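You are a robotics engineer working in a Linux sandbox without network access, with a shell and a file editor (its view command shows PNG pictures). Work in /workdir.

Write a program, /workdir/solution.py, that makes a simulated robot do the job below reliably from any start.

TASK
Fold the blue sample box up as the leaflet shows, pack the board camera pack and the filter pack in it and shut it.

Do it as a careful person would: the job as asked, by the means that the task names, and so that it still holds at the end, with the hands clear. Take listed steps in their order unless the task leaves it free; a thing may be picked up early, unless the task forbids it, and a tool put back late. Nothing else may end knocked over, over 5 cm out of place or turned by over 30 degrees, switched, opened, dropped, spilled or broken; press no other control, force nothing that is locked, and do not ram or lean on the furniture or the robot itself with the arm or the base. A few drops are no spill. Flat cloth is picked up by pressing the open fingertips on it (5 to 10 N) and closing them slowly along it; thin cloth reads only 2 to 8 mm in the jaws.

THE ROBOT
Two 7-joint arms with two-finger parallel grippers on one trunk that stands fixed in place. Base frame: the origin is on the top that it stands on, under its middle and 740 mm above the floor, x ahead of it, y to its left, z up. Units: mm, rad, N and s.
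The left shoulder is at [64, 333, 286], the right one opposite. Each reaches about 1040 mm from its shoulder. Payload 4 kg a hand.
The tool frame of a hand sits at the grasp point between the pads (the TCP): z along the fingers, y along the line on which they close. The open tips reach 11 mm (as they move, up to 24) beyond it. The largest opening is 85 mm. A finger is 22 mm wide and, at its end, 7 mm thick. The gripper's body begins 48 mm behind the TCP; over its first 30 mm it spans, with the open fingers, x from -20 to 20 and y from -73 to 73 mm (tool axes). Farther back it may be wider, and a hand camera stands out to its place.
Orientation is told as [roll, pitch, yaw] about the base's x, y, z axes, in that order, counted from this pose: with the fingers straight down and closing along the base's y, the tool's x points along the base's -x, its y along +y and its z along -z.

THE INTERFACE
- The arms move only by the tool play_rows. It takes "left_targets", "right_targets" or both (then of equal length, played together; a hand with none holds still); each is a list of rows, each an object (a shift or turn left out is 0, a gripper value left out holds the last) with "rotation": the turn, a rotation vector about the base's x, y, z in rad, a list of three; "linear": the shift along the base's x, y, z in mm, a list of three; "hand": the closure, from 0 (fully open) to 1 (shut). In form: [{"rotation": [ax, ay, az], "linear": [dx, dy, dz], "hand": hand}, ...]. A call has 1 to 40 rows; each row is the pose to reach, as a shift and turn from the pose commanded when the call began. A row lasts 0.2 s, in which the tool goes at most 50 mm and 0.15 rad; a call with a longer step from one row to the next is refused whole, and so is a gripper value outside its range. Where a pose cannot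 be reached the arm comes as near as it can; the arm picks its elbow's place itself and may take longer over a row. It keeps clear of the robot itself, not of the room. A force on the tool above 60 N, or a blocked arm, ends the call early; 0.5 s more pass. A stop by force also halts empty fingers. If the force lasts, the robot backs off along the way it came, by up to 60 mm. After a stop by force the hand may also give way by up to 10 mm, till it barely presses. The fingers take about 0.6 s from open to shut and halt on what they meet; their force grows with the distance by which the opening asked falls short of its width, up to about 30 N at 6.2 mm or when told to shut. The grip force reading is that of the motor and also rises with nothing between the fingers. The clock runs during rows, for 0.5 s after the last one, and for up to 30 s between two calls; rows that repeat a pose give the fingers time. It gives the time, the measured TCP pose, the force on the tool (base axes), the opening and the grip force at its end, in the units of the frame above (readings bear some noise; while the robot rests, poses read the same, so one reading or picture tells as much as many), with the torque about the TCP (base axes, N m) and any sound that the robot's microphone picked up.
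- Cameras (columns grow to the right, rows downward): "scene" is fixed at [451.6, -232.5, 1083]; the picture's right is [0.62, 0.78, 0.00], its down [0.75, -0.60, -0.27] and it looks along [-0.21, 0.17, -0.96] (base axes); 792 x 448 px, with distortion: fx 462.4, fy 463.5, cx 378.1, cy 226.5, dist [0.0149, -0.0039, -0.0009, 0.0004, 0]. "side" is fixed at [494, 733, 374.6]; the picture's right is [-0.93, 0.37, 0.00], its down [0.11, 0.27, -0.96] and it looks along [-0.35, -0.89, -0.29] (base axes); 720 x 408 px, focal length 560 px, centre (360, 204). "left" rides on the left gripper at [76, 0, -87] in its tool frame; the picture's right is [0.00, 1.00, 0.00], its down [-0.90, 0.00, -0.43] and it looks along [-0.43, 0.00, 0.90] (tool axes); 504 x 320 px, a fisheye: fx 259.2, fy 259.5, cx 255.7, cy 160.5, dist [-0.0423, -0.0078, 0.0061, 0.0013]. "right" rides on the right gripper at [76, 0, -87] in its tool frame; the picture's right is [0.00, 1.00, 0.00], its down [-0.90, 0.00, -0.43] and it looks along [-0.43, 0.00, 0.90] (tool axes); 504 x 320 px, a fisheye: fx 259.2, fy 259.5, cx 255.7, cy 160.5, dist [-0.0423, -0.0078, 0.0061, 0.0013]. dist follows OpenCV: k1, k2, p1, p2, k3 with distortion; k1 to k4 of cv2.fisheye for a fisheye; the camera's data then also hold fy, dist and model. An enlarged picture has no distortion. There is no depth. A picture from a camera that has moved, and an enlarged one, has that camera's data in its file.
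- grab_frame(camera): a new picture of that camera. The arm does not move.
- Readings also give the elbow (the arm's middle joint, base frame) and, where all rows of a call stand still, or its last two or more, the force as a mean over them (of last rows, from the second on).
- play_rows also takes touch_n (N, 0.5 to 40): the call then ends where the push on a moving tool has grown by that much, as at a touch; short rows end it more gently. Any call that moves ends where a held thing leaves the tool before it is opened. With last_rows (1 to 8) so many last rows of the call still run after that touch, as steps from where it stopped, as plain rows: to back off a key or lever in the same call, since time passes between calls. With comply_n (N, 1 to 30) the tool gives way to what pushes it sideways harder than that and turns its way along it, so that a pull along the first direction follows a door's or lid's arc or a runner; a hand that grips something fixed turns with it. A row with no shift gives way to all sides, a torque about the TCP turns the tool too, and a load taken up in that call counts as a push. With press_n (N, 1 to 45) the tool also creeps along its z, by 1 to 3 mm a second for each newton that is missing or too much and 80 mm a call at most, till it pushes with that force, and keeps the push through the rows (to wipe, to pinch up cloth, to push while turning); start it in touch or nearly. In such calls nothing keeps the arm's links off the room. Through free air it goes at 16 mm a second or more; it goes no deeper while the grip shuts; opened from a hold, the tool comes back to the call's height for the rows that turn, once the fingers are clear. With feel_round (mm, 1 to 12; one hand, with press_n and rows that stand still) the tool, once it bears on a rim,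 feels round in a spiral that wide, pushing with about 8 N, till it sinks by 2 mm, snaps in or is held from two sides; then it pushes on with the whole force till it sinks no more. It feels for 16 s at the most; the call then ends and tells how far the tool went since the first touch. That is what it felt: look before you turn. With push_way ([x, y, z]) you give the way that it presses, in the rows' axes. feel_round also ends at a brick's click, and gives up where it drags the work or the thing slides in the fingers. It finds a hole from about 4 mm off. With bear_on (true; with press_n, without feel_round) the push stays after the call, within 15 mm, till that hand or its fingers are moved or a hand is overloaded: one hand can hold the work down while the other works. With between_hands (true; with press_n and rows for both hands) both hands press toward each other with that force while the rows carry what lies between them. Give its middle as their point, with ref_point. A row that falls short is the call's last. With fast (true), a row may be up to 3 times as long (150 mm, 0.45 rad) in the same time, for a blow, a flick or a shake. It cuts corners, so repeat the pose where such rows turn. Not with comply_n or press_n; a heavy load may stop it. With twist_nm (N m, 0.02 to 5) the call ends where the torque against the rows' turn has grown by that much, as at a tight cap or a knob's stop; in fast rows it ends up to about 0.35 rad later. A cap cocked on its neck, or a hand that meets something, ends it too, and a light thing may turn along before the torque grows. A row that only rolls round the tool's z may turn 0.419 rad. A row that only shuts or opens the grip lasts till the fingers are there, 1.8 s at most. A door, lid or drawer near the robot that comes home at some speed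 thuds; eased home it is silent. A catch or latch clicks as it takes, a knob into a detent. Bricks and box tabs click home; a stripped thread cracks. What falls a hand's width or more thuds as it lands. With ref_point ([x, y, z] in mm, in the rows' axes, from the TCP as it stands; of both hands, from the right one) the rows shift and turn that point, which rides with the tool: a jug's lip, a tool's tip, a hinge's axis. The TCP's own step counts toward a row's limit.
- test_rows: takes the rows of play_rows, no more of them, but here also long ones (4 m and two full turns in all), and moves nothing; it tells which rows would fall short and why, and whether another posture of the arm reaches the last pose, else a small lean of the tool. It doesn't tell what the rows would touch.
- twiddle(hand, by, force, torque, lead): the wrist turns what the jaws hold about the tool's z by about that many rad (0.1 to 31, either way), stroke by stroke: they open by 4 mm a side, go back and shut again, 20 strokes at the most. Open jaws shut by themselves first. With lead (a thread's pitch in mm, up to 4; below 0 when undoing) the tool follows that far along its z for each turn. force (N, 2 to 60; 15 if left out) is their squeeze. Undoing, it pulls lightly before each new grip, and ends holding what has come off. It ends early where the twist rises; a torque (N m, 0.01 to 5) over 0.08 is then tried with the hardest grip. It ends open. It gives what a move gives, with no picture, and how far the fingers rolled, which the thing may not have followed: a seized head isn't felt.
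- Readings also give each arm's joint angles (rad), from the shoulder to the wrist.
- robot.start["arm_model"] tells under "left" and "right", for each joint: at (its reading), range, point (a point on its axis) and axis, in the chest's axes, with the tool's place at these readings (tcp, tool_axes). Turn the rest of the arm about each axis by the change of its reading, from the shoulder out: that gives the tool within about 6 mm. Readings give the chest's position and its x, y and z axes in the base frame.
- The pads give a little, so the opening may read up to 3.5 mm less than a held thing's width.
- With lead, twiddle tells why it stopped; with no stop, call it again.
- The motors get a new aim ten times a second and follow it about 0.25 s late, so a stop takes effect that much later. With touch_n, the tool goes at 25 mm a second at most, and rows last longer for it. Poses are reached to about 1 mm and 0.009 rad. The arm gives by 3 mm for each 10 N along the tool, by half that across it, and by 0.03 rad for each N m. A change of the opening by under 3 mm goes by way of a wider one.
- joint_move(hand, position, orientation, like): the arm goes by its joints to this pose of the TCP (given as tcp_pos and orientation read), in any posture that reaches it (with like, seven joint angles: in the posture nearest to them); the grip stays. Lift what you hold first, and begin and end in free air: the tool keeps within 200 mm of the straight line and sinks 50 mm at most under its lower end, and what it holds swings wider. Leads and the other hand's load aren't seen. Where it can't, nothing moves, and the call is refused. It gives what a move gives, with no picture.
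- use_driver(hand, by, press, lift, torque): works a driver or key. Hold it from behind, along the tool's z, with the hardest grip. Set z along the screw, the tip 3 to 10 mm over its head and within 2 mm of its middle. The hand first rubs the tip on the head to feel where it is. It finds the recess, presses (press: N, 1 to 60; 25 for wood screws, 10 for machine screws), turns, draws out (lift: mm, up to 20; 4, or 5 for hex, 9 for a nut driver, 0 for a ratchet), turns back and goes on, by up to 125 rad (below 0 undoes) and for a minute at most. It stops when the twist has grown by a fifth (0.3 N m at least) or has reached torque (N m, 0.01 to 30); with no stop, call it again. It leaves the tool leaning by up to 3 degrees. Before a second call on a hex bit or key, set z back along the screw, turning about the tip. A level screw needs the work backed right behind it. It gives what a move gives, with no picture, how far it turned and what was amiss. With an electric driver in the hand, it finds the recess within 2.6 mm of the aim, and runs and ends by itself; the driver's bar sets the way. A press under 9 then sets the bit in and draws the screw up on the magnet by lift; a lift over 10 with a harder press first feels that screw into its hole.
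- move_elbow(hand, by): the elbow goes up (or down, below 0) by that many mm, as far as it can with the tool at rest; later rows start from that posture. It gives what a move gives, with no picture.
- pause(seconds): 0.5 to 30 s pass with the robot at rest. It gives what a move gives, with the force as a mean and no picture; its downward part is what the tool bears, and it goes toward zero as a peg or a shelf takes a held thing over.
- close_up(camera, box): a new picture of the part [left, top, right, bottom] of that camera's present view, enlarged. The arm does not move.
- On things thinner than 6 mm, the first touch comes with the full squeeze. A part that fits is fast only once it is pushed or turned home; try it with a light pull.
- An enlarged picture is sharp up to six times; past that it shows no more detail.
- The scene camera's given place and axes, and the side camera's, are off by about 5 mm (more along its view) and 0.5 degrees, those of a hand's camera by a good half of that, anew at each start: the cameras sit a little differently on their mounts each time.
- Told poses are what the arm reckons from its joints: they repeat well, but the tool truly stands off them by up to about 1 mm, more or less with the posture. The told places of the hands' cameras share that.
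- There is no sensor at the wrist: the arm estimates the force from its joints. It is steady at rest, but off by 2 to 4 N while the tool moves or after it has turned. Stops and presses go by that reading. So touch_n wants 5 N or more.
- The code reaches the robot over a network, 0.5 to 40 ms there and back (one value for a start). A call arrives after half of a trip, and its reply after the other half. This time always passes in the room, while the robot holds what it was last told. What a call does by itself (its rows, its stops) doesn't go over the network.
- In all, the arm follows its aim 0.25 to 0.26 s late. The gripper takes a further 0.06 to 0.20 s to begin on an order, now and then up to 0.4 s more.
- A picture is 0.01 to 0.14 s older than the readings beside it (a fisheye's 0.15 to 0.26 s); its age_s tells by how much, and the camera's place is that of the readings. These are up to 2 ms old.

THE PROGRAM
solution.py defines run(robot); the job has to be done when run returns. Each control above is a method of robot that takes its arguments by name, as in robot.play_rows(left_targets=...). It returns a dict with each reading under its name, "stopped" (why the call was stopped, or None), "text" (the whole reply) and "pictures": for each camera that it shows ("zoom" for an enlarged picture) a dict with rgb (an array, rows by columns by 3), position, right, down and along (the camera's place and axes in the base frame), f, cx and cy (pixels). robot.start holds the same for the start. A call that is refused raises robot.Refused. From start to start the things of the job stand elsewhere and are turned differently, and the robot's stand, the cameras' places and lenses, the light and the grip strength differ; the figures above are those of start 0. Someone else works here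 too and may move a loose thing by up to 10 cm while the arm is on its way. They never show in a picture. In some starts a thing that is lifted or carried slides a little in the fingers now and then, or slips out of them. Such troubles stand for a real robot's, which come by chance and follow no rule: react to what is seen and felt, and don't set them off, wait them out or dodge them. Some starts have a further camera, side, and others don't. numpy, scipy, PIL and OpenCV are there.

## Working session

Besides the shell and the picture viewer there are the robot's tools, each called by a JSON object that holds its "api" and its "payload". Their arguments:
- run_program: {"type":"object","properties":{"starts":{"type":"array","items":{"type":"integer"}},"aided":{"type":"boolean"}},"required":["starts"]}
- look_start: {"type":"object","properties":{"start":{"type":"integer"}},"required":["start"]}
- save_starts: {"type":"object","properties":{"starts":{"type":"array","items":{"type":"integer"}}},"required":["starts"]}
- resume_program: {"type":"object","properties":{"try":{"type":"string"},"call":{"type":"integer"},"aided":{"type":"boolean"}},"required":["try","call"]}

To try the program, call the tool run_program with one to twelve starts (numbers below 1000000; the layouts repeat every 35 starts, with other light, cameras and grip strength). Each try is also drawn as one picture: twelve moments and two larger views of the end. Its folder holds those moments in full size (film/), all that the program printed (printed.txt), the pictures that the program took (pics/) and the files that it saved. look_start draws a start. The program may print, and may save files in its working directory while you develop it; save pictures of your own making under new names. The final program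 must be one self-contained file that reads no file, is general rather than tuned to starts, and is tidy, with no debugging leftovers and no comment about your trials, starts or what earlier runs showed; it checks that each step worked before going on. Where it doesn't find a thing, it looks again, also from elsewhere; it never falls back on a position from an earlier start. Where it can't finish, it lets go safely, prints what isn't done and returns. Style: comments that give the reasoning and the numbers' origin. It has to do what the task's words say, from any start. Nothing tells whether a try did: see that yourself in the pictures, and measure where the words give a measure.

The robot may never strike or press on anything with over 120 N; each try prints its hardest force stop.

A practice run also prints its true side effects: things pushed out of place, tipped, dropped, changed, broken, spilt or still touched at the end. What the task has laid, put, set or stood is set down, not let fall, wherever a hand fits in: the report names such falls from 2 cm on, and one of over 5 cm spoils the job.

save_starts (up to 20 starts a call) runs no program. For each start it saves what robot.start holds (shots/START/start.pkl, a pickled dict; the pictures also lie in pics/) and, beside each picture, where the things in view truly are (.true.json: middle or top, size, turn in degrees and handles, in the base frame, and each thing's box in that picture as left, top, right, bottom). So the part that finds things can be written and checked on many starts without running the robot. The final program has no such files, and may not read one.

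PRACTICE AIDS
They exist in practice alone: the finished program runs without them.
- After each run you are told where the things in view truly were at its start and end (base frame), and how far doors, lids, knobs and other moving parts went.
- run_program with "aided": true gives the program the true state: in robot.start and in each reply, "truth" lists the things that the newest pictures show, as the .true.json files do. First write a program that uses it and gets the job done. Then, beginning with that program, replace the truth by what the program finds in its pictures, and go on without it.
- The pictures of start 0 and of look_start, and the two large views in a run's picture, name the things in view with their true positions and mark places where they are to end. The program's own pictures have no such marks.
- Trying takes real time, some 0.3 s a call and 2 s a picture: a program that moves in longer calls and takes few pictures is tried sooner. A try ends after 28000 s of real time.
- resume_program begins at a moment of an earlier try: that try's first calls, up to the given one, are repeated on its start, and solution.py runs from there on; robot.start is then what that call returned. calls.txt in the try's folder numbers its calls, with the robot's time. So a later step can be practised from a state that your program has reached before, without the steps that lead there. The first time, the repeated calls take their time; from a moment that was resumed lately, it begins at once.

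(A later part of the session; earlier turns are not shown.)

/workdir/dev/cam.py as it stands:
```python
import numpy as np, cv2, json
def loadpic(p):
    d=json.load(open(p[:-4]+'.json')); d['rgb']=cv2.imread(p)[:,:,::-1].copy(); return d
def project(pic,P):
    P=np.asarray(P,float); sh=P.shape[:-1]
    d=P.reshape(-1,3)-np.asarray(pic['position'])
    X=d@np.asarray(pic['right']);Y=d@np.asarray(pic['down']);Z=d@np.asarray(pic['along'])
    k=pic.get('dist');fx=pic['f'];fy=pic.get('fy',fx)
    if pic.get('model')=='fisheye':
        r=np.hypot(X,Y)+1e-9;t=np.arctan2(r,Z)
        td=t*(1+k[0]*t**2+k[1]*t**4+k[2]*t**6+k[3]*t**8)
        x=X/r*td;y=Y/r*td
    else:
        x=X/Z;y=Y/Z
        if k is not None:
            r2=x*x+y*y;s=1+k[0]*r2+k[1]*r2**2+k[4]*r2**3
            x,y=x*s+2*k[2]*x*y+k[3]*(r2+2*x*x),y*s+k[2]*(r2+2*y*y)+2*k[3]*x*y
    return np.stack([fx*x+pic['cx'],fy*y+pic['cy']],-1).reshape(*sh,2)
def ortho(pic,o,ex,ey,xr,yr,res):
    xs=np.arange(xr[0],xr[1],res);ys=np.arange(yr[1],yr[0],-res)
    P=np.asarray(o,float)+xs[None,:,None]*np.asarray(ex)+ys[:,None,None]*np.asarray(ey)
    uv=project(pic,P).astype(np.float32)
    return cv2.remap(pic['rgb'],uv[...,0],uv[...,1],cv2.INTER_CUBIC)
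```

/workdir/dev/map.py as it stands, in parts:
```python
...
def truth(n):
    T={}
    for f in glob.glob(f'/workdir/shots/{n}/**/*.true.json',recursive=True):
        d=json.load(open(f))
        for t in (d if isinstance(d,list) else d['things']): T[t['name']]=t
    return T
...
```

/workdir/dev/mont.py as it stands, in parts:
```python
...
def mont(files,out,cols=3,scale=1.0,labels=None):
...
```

View /workdir/dev/a.png

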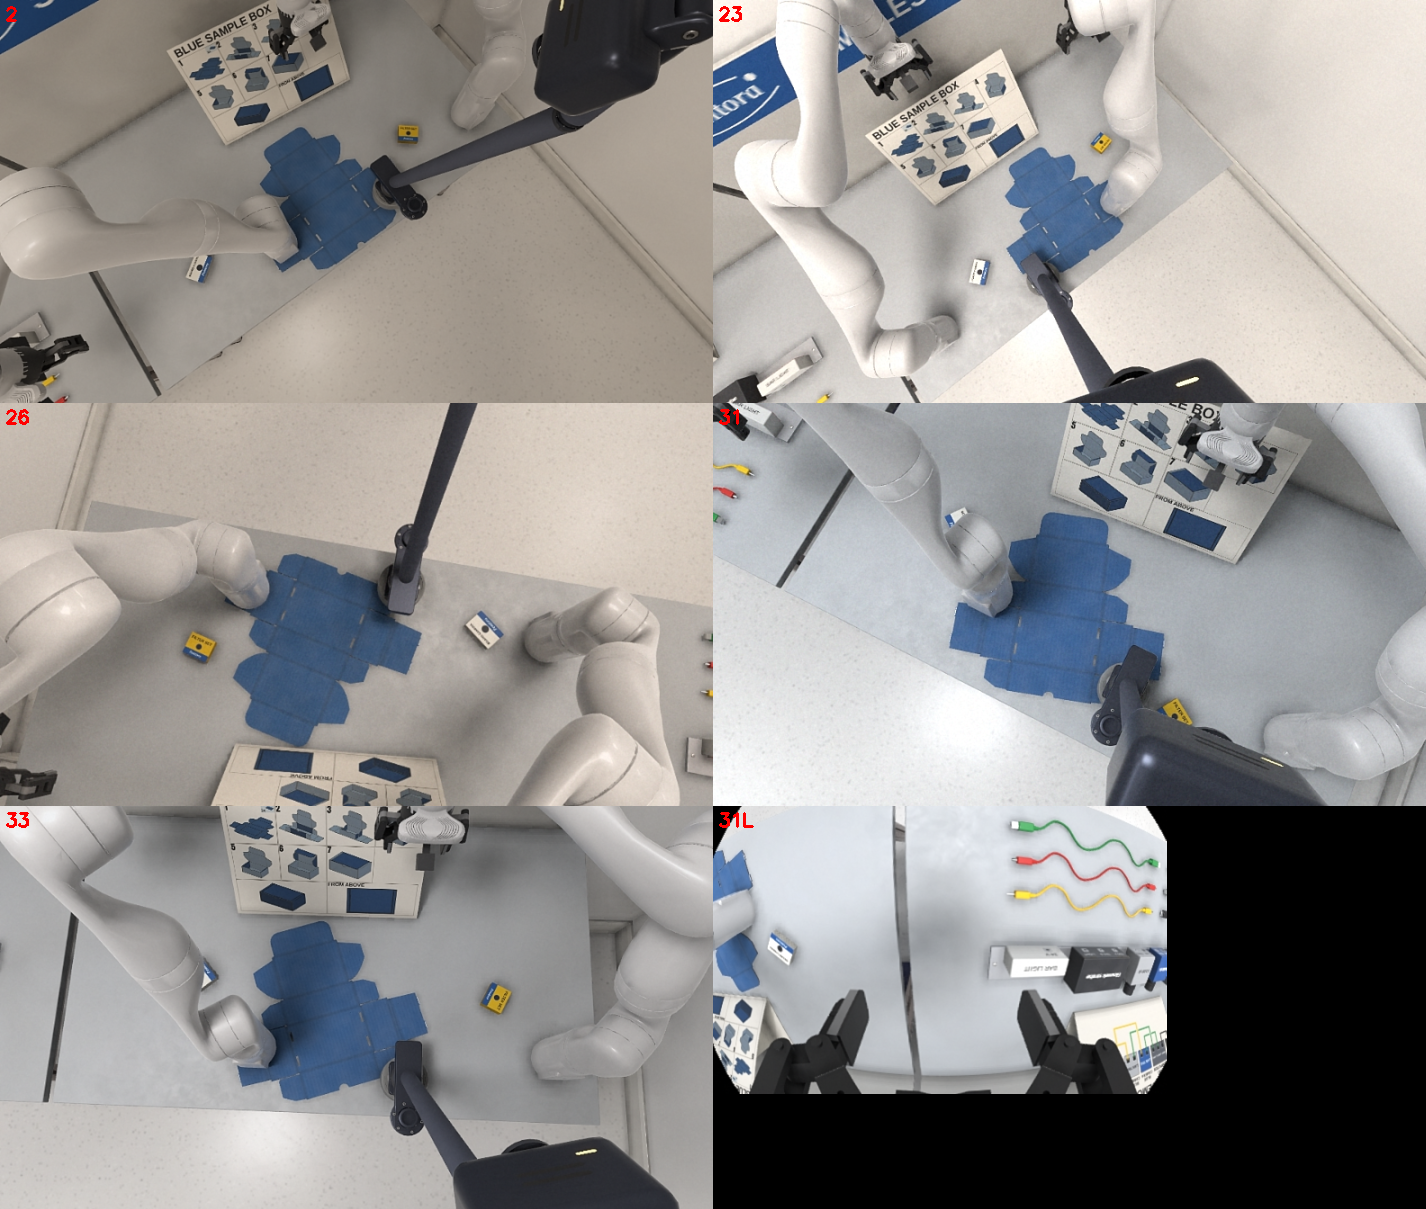

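```bash
cd /workdir/dev; python3 -c "
from map import truth
for n in (2,23,26,31,33,0,1,17,32):
    T=truth(n);print(n,T.get('leaflet'))
import pickle
for n in range(35):
    S=pickle.load(open(f'/workdir/shots/{n}/start.pkl','rb'));print(n,S['left_tcp_pos'],S['left_orientation'],S['right_tcp_pos'],S['right_orientation'],S['chest position'],S['left_joint angles'][6],S['right_joint angles'][6],list(S['pictures']))
print(S['arm_model'])
"; grep -i -h leaflet ../runs/035*/*.txt | head
```

```text
2 {'name': 'leaflet', 'centre': [466.0, 82.0, 133.0], 'size': [420.0, 193.0, 265.0], 'yaw': -95.0, 'tilt': 0, 'foot_top_z': [0.0, 265.0], 'box': [-20, 213, 111, 380]}
23 {'name': 'leaflet', 'centre': [495.0, -66.0, 133.0], 'size': [420.0, 193.0, 265.0], 'yaw': -90.0, 'tilt': 0, 'foot_top_z': [0.0, 265.0], 'box': [17, 31, 442, 172]}
26 {'name': 'leaflet', 'centre': [464.0, -69.0, 133.0], 'size': [420.0, 193.0, 265.0], 'yaw': -84.0, 'tilt': 0, 'foot_top_z': [0.0, 265.0], 'box': [12, 7, 455, 160]}
31 {'name': 'leaflet', 'centre': [423.0, 115.0, 133.0], 'size': [420.0, 193.0, 265.0], 'yaw': -86.0, 'tilt': 0, 'foot_top_z': [0.0, 265.0], 'box': [-22, 195, 119, 362]}
33 {'name': 'leaflet', 'centre': [471.0, 184.0, 133.0], 'size': [420.0, 193.0, 265.0], 'yaw': -90.0, 'tilt': 0, 'foot_top_z': [0.0, 265.0], 'box': [-21, 75, 146, 288]}
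0 None
1 None
17 None
32 None
0 [368.0, -75.0, 327.4] [0.0, 0.0, -0.002] [389.6, -565.6, 341.4] [0.0, 0.0, -0.002] [-0.1, 0.1, 285.8] 2.225 -2.423 ['scene', 'right', 'left', 'side']
1 [375.9, -12.2, 262.7] [0.0, 0.0, 0.0] [62.3, -676.9, 319.1] [0.0, 0.0, 0.002] [0.1, 0.2, 285.7] 2.271 -1.55 ['scene', 'right', 'left', 'side']
2 [64.7, 801.1, 251.0] [0.0, 0.0, -0.002] [375.9, 16.7, 252.8] [0.002, 0.0, -0.002] [-0.0, -0.1, 285.9] -1.485 2.295 ['scene', 'right', 'left', 'side']
3 [454.2, 71.5, 270.4] [0.0, 0.0, 0.0] [512.2, -410.4, 255.9] [-0.002, -0.001, 0.0] [-0.1, 0.2, 285.8] 2.417 -2.567 ['scene', 'right', 'left', 'side']
4 [475.8, 262.7, 244.7] [0.0, 0.0, 0.002] [436.2, -146.1, 319.7] [0.002, 0.0, -0.001] [-0.2, -0.1, 285.8] 2.512 2.475 ['scene', 'right', 'left', 'side']
5 [430.6, 162.4, 292.5] [-0.002, 0.0, 0.002] [498.4, -216.0, 243.2] [0.0, -0.002, 0.0] [0.1, 0.1, 286.0] 2.555 2.435 ['scene', 'right', 'left', 'side']
6 [422.6, 342.2, 272.7] [0.0, -0.002, 0.002] [455.4, -63.9, 270.0] [0.0, 0.0, 0.0] [0.0, -0.0, 285.9] 2.295 2.393 ['scene', 'right', 'left', 'side']
7 [539.7, -64.0, 305.2] [0.0, 0.0, 0.0] [64.6, -801.7, 242.7] [0.0, 0.0, 0.0] [0.0, 0.1, 285.6] 2.475 -1.44 ['scene', 'right', 'left', 'side']
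8 [488.4, 393.4, 304.7] [0.0, -0.002, 0.0] [534.7, -93.6, 264.4] [0.0, -0.002, -0.002] [0.1, 0.0, 285.8] -2.543 2.442 ['scene', 'right', 'left', 'side']
9 [371.6, -54.9, 239.8] [0.002, 0.002, 0.0] [478.0, -478.7, 269.7] [0.0, 0.0, 0.002] [-0.2, 0.0, 285.6] 2.224 -2.48 ['scene', 'right', 'left', 'side']
10 [372.5, -55.9, 248.1] [0.0, 0.0, 0.002] [409.8, -478.2, 308.8] [0.0, 0.0, 0.002] [-0.1, -0.0, 285.7] 2.279 -2.562 ['scene', 'right', 'left', 'side']
11 [536.8, 85.7, 269.2] [0.0, 0.0, 0.0] [519.0, -387.8, 231.5] [0.002, 0.0, 0.0] [0.1, 0.2, 285.8] 2.423 -2.405 ['scene', 'right', 'left', 'side']
12 [537.9, 72.2, 321.8] [-0.002, 0.002, -0.002] [483.0, -399.2, 237.7] [0.002, 0.002, -0.002] [0.2, -0.0, 285.6] 2.468 -2.543 ['scene', 'right', 'left', 'side']
13 [376.1, -14.5, 275.8] [0.0, 0.0, 0.0] [64.9, -801.6, 244.8] [0.0, 0.0, 0.0] [-0.0, 0.1, 285.7] 2.271 -1.477 ['scene', 'right', 'left', 'side']
14 [536.1, 91.5, 259.2] [0.0, 0.0, 0.002] [505.0, -356.8, 333.6] [-0.004, 0.002, -0.002] [-0.1, -0.1, 285.9] 2.464 -2.674 ['scene', 'right', 'left', 'side']
15 [376.1, -20.8, 277.8] [-0.002, -0.002, 0.0] [64.7, -801.7, 301.2] [0.0, 0.0, -0.002] [-0.0, -0.1, 285.7] 2.283 -1.388 ['scene', 'right', 'left', 'side']
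16 [455.7, 63.3, 267.3] [0.0, -0.002, 0.0] [406.8, -360.9, 327.9] [0.0, 0.002, -0.002] [0.0, -0.2, 285.8] 2.384 2.47 ['scene', 'right', 'left', 'side']
17 [429.3, 164.0, 335.9] [0.0, 0.0, 0.0] [470.4, -272.1, 287.3] [0.0, 0.0, 0.0] [0.1, 0.1, 285.8] 2.571 2.461 ['scene', 'right', 'left', 'side']
18 [453.2, 406.9, 235.0] [0.0, 0.0, 0.002] [376.1, 8.7, 329.4] [0.0, -0.002, 0.0] [-0.1, 0.0, 285.8] -2.553 2.321 ['scene', 'right', 'left', 'side']
19 [449.0, 307.7, 239.2] [0.002, -0.002, 0.002] [451.2, -87.9, 244.4] [0.0, 0.0, -0.002] [0.1, -0.1, 285.7] 2.491 2.382 ['scene', 'right', 'left', 'side']
20 [469.5, 273.6, 249.8] [0.0, 0.0, 0.0] [448.0, -104.5, 310.9] [0.0, 0.0, 0.0] [0.2, -0.1, 285.7] 2.128 2.426 ['scene', 'right', 'left', 'side']
21 [542.3, 21.0, 281.1] [-0.002, 0.002, 0.0] [461.5, -435.0, 294.2] [0.0, 0.0, 0.0] [0.0, 0.0, 285.7] 2.461 -2.559 ['scene', 'right', 'left', 'side']
22 [535.1, 94.7, 235.7] [0.0, 0.0, 0.0] [453.0, -407.0, 335.1] [-0.004, -0.002, 0.0] [-0.0, -0.1, 285.7] 2.452 -2.529 ['scene', 'right', 'left', 'side']
23 [543.5, -21.4, 336.6] [0.0, 0.0, 0.0] [454.3, -472.6, 241.8] [0.0, 0.0, 0.0] [-0.1, 0.0, 285.6] 2.47 -2.485 ['scene', 'right', 'left', 'side']
24 [541.4, 46.4, 288.5] [0.0, 0.0, 0.0] [414.6, -470.5, 307.1] [0.002, 0.0, -0.002] [-0.1, -0.0, 285.8] 2.48 -2.482 ['scene', 'right', 'left', 'side']
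25 [539.9, -63.3, 325.6] [-0.002, 0.0, 0.0] [206.4, -781.2, 283.0] [-0.002, 0.0, 0.0] [0.1, 0.2, 285.8] 2.475 -1.772 ['scene', 'right', 'left', 'side']
26 [542.7, -11.1, 332.7] [0.0, 0.002, 0.0] [459.4, -552.1, 287.5] [0.0, 0.0, -0.002] [-0.2, 0.0, 286.0] 2.513 -2.424 ['scene', 'right', 'left', 'side']
27 [376.4, 6.7, 256.1] [0.0, 0.0, 0.0] [453.9, -484.2, 314.1] [0.0, 0.0, -0.001] [0.2, -0.0, 285.7] 2.32 -2.505 ['scene', 'right', 'left', 'side']
28 [539.3, 64.9, 324.2] [0.0, 0.0, 0.0] [434.6, -326.5, 270.5] [0.0, 0.0, 0.0] [0.0, -0.1, 285.9] 2.498 2.325 ['scene', 'right', 'left', 'side']
29 [460.5, 429.5, 340.4] [0.0, 0.0, 0.0] [373.3, -44.1, 316.0] [0.0, 0.0, 0.0] [-0.2, 0.0, 285.8] -2.766 2.356 ['scene', 'right', 'left', 'side']
30 [371.0, -59.1, 237.3] [0.002, 0.0, 0.0] [432.3, -544.2, 242.7] [0.0, -0.002, 0.002] [-0.2, -0.1, 285.9] 2.217 -2.409 ['scene', 'right', 'left', 'side']
31 [65.4, 801.7, 299.0] [0.0, 0.0, -0.001] [373.6, 37.0, 269.5] [0.002, 0.004, -0.003] [-0.0, -0.2, 285.8] -1.438 2.276 ['scene', 'right', 'left', 'side']
32 [538.1, 76.2, 331.4] [0.0, 0.0, 0.0] [547.3, -493.9, 258.9] [0.0, 0.002, 0.0] [0.1, 0.2, 285.7] 2.505 -2.442 ['scene', 'right', 'left', 'side']
33 [416.3, 627.9, 303.3] [0.002, -0.002, -0.003] [375.6, 21.3, 337.7] [0.002, -0.002, -0.002] [0.0, -0.2, 285.8] -2.353 2.309 ['scene', 'right', 'left', 'side']
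34 [427.9, 453.1, 300.6] [0.001, 0.0, 0.0] [374.1, 37.8, 318.7] [0.002, 0.0, 0.0] [-0.1, -0.0, 285.8] -2.459 2.29 ['scene', 'right', 'left', 'side']
{'left': {'at': [0.54018, 0.32952, 1.17094, 1.6736, -0.31032, 1.34582, -2.45969], 'range': [[-3.05433, 3.05433], [-2.19911, 2.19911], [-3.05433, 3.05433], [0.03491, 2.53073], [-3.05433, 3.05433], [-2.04204, 2.04204], [-3.05433, 3.05433]], 'point': [[60.0, 330.0, -128.3], [62.8, 334.6, 0.0], [124.4, 305.1, 199.1], [186.3, 265.1, 396.3], [347.5, 388.1, 348.0], [427.8, 453.1, 324.4], [428.0, 453.1, 157.0]], 'axis': [[0.0, 0.0, -1.0], [0.5144, 0.8576, 0.0], [0.2775, -0.1664, 0.9462], [-0.5472, 0.7821, 0.298], [0.757, 0.6144, -0.2224], [-0.6301, 0.7765, 0.0004], [0.0003, 0.0007, -1.0]], 'slides': [False, False, False, False, False, False, False], 'tcp': [428.0, 453.2, 14.9], 'tool_axes': [[-1.0, 0.0002, -0.0003], [0.0002, 1.0, 0.0007], [0.0003, 0.0007, -1.0]]}, 'right': {'at': [0.87877, 0.41923, 0.02862, 1.28439, -0.01274, 1.43658, 2.29057], 'range': [[-3.05433, 3.05433], [-2.19911, 2.19911], [-3.05433, 3.05433], [0.03491, 2.53073], [-3.05433, 3.05433], [-2.04204, 2.04204], [-3.05433, 3.05433]], 'point': [[60.0, -330.0, -128.3], [64.1, -333.4, 0.0], [123.7, -271.6, 192.2], [173.6, -201.4, 384.3], [304.9, -41.9, 356.6], [374.0, 37.2, 342.6], [373.9, 37.6, 175.1]], 'axis': [[0.0, 0.0, 1.0], [-0.7699, 0.6381, 0.0], [-0.2598, -0.3134, -0.9134], [-0.753, 0.658, -0.0116], [-0.6534, -0.7454, 0.1324], [-0.7519, 0.6593, 0.001], [-0.0002, -0.0017, 1.0]], 'slides': [False, False, False, False, False, False, False], 'tcp': [374.0, 37.9, 33.1], 'tool_axes': [[-1.0, 0.0, -0.0002], [0.0, 1.0, 0.0017], [0.0002, 0.0017, -1.0]]}}
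```

```bash
cd /workdir/dev
python3 -c "
from cam import *;from map import *;from mont import *
ims=[]
for n in range(0,35):
    T=truth(n)
    for nm in('board camera pack','filter pack'):
        t=T[nm];best=None
        for c in('left','right','scene'):
            p=loadpic(f'/workdir/shots/{n}/pics/000_{c}.png');uv=project(p,t['centre']);H,W=p['rgb'].shape[:2]
            d=np.array(t['centre'])-p['position']
            if 30<uv[0]<W-30 and 20<uv[1]<H*(.55 if c!='scene' else .95) and d@p['along']>0:
                s=p['f']/np.linalg.norm(d)
                if best is None or s>best[0]:best=(s,p)
        if best is None: continue
        a=np.radians(t['yaw']);ims.append(ortho(best[1],[*t['centre'][:2],t['size'][2]],[np.cos(a),np.sin(a),0],[-np.sin(a),np.cos(a),0],(-60,60),(-45,45),1)[:,:,::-1])
mont(ims,'a.png',12,1)
ims=[]
for n in range(35):
    p=loadpic(f'/workdir/shots/{n}/pics/000_scene.png');im=ortho(p,[0,0,0],[0,1,0],[-1,0,0],(-700,700),(-520,150),4.7)[:,:,::-1].copy()
    for s in(1,-1): cv2.rectangle(im,(int((700+s*365-24)/4.7),int((150+215)/4.7)),(int((700+s*365+24)/4.7),int((150+285)/4.7)),(0,0,255))
    ims.append(im)
mont(ims,'b.png',5,1,list(range(35)))
"
```

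```text
(no output)
```

View /workdir/dev/a.png

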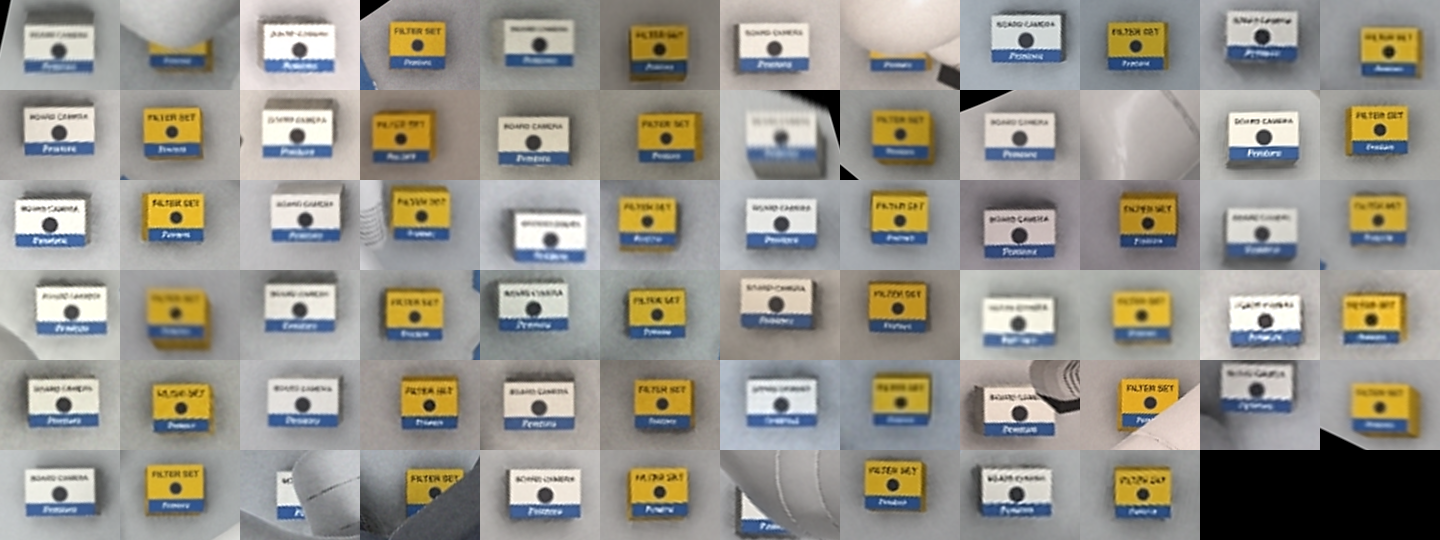

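View /workdir/dev/b.png

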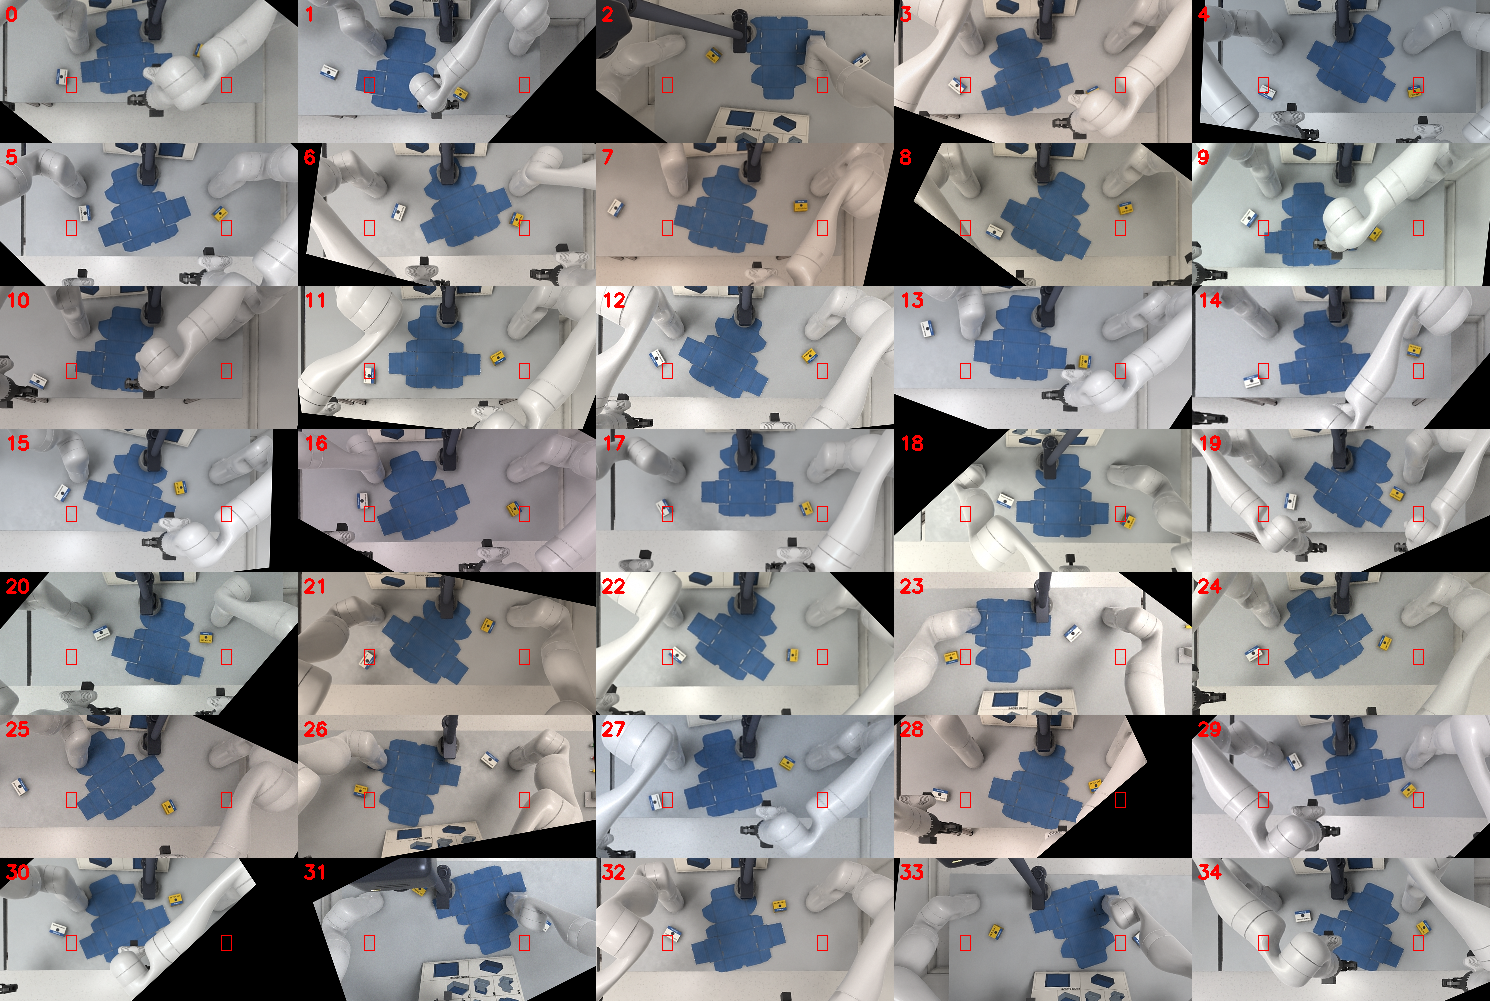

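```bash
cd /workdir/dev; python3 -c "
from cam import *;from map import *;from mont import *
out=[]
for nm in('board camera pack','filter pack'):
  L=[]
  for n in range(0,35):
    t=truth(n)[nm]
    for c in('left','right','scene'):
        p=loadpic(f'/workdir/shots/{n}/pics/000_{c}.png');uv=project(p,t['centre']);H,W=p['rgb'].shape[:2]
        d=np.array(t['centre'])-p['position']
        if 30<uv[0]<W-30 and 20<uv[1]<H*(.55 if c!='scene' else .95) and d@p['along']>0:
            a=np.radians(t['yaw']);L.append((p['f']/np.linalg.norm(d),ortho(p,[*t['centre'][:2],t['size'][2]],[np.cos(a),np.sin(a),0],[-np.sin(a),np.cos(a),0],(-70,70),(-60,60),.5)))
  L.sort(key=lambda x:-x[0]);ref=L[1][1][60:180,60:220];S=[]
  for s,im in L[:30]:
    r=cv2.matchTemplate(im,ref,cv2.TM_CCOEFF_NORMED);_,m,_,(x,y)=cv2.minMaxLoc(r)
    if m>.7 and 20<=x<=100 and 20<=y<=100: S.append(im[y-20:y+140,x-20:x+180].astype(float))
  M=np.mean(S,0);print(nm,len(S));out.append(M.astype(np.uint8)[:,:,::-1])
  np.set_printoptions(linewidth=250)
  g=M.mean(2);cy,cx=np.unravel_index(cv2.GaussianBlur(g,(0,0),5)[50:110,60:140].argmin(),(60,80));cy+=50;cx+=60;print('dot',cx,cy)
  print('col',[(-(y-cy)/2,*M[y,cx-40].astype(int).tolist()) for y in range(cy-64,cy+56,4)])
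  print('row',[((x-cx)/2,*M[cy,x].astype(int).tolist()) for x in range(cx,cx+82,4)])
mont(out,'a.png',2,3)
"
```

```text
board camera pack 27
dot 94 81
col [(np.float64(32.0), 140, 138, 135), (np.float64(30.0), 136, 133, 130), (np.float64(28.0), 133, 130, 125), (np.float64(26.0), 169, 165, 158), (np.float64(24.0), 227, 223, 215), (np.float64(22.0), 234, 229, 220), (np.float64(20.0), 227, 222, 213), (np.float64(18.0), 188, 182, 173), (np.float64(16.0), 166, 160, 152), (np.float64(14.0), 183, 178, 169), (np.float64(12.0), 229, 224, 215), (np.float64(10.0), 233, 227, 217), (np.float64(8.0), 232, 226, 217), (np.float64(6.0), 232, 226, 217), (np.float64(4.0), 232, 226, 216), (np.float64(2.0), 231, 226, 216), (np.float64(0.0), 232, 226, 217), (np.float64(-2.0), 231, 226, 217), (np.float64(-4.0), 231, 227, 218), (np.float64(-6.0), 231, 230, 226), (np.float64(-8.0), 201, 208, 217), (np.float64(-10.0), 99, 118, 148), (np.float64(-12.0), 62, 89, 134), (np.float64(-14.0), 61, 92, 142), (np.float64(-16.0), 60, 91, 141), (np.float64(-18.0), 62, 92, 140), (np.float64(-20.0), 72, 95, 136), (np.float64(-22.0), 106, 119, 144), (np.float64(-24.0), 135, 139, 148), (np.float64(-26.0), 143, 143, 143)]
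row [(np.float64(0.0), 64, 63, 65), (np.float64(2.0), 63, 62, 64), (np.float64(4.0), 59, 57, 59), (np.float64(6.0), 78, 75, 74), (np.float64(8.0), 168, 164, 160), (np.float64(10.0), 231, 226, 219), (np.float64(12.0), 232, 227, 218), (np.float64(14.0), 231, 226, 216), (np.float64(16.0), 231, 226, 216), (np.float64(18.0), 231, 225, 215), (np.float64(20.0), 231, 226, 216), (np.float64(22.0), 231, 226, 216), (np.float64(24.0), 231, 225, 215), (np.float64(26.0), 230, 225, 215), (np.float64(28.0), 230, 225, 215), (np.float64(30.0), 231, 225, 215), (np.float64(32.0), 233, 228, 219), (np.float64(34.0), 205, 201, 192), (np.float64(36.0), 137, 133, 127), (np.float64(38.0), 124, 121, 117), (np.float64(40.0), 130, 128, 125)]
filter pack 25
dot 101 78
col [(np.float64(32.0), 137, 134, 129), (np.float64(30.0), 134, 129, 119), (np.float64(28.0), 130, 121, 102), (np.float64(26.0), 129, 114, 78), (np.float64(24.0), 156, 132, 66), (np.float64(22.0), 195, 161, 65), (np.float64(20.0), 202, 165, 55), (np.float64(18.0), 180, 145, 42), (np.float64(16.0), 147, 115, 28), (np.float64(14.0), 154, 123, 36), (np.float64(12.0), 184, 149, 50), (np.float64(10.0), 203, 165, 51), (np.float64(8.0), 204, 164, 41), (np.float64(6.0), 204, 163, 37), (np.float64(4.0), 204, 163, 37), (np.float64(2.0), 204, 162, 36), (np.float64(0.0), 204, 162, 36), (np.float64(-2.0), 203, 162, 36), (np.float64(-4.0), 203, 162, 37), (np.float64(-6.0), 203, 163, 42), (np.float64(-8.0), 200, 167, 66), (np.float64(-10.0), 163, 148, 92), (np.float64(-12.0), 80, 87, 86), (np.float64(-14.0), 49, 73, 110), (np.float64(-16.0), 46, 77, 127), (np.float64(-18.0), 45, 78, 129), (np.float64(-20.0), 47, 77, 125), (np.float64(-22.0), 55, 77, 113), (np.float64(-24.0), 85, 93, 108), (np.float64(-26.0), 110, 109, 106)]
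row [(np.float64(0.0), 48, 46, 46), (np.float64(2.0), 48, 44, 39), (np.float64(4.0), 57, 48, 26), (np.float64(6.0), 121, 100, 46), (np.float64(8.0), 191, 160, 66), (np.float64(10.0), 204, 165, 49), (np.float64(12.0), 204, 163, 39), (np.float64(14.0), 205, 163, 37), (np.float64(16.0), 204, 163, 37), (np.float64(18.0), 204, 163, 37), (np.float64(20.0), 204, 163, 37), (np.float64(22.0), 204, 162, 37), (np.float64(24.0), 203, 163, 42), (np.float64(26.0), 200, 163, 57), (np.float64(28.0), 161, 134, 56), (np.float64(30.0), 122, 104, 58), (np.float64(32.0), 119, 108, 83), (np.float64(34.0), 123, 116, 102), (np.float64(36.0), 126, 122, 114), (np.float64(38.0), 129, 127, 122), (np.float64(40.0), 133, 131, 128)]
```

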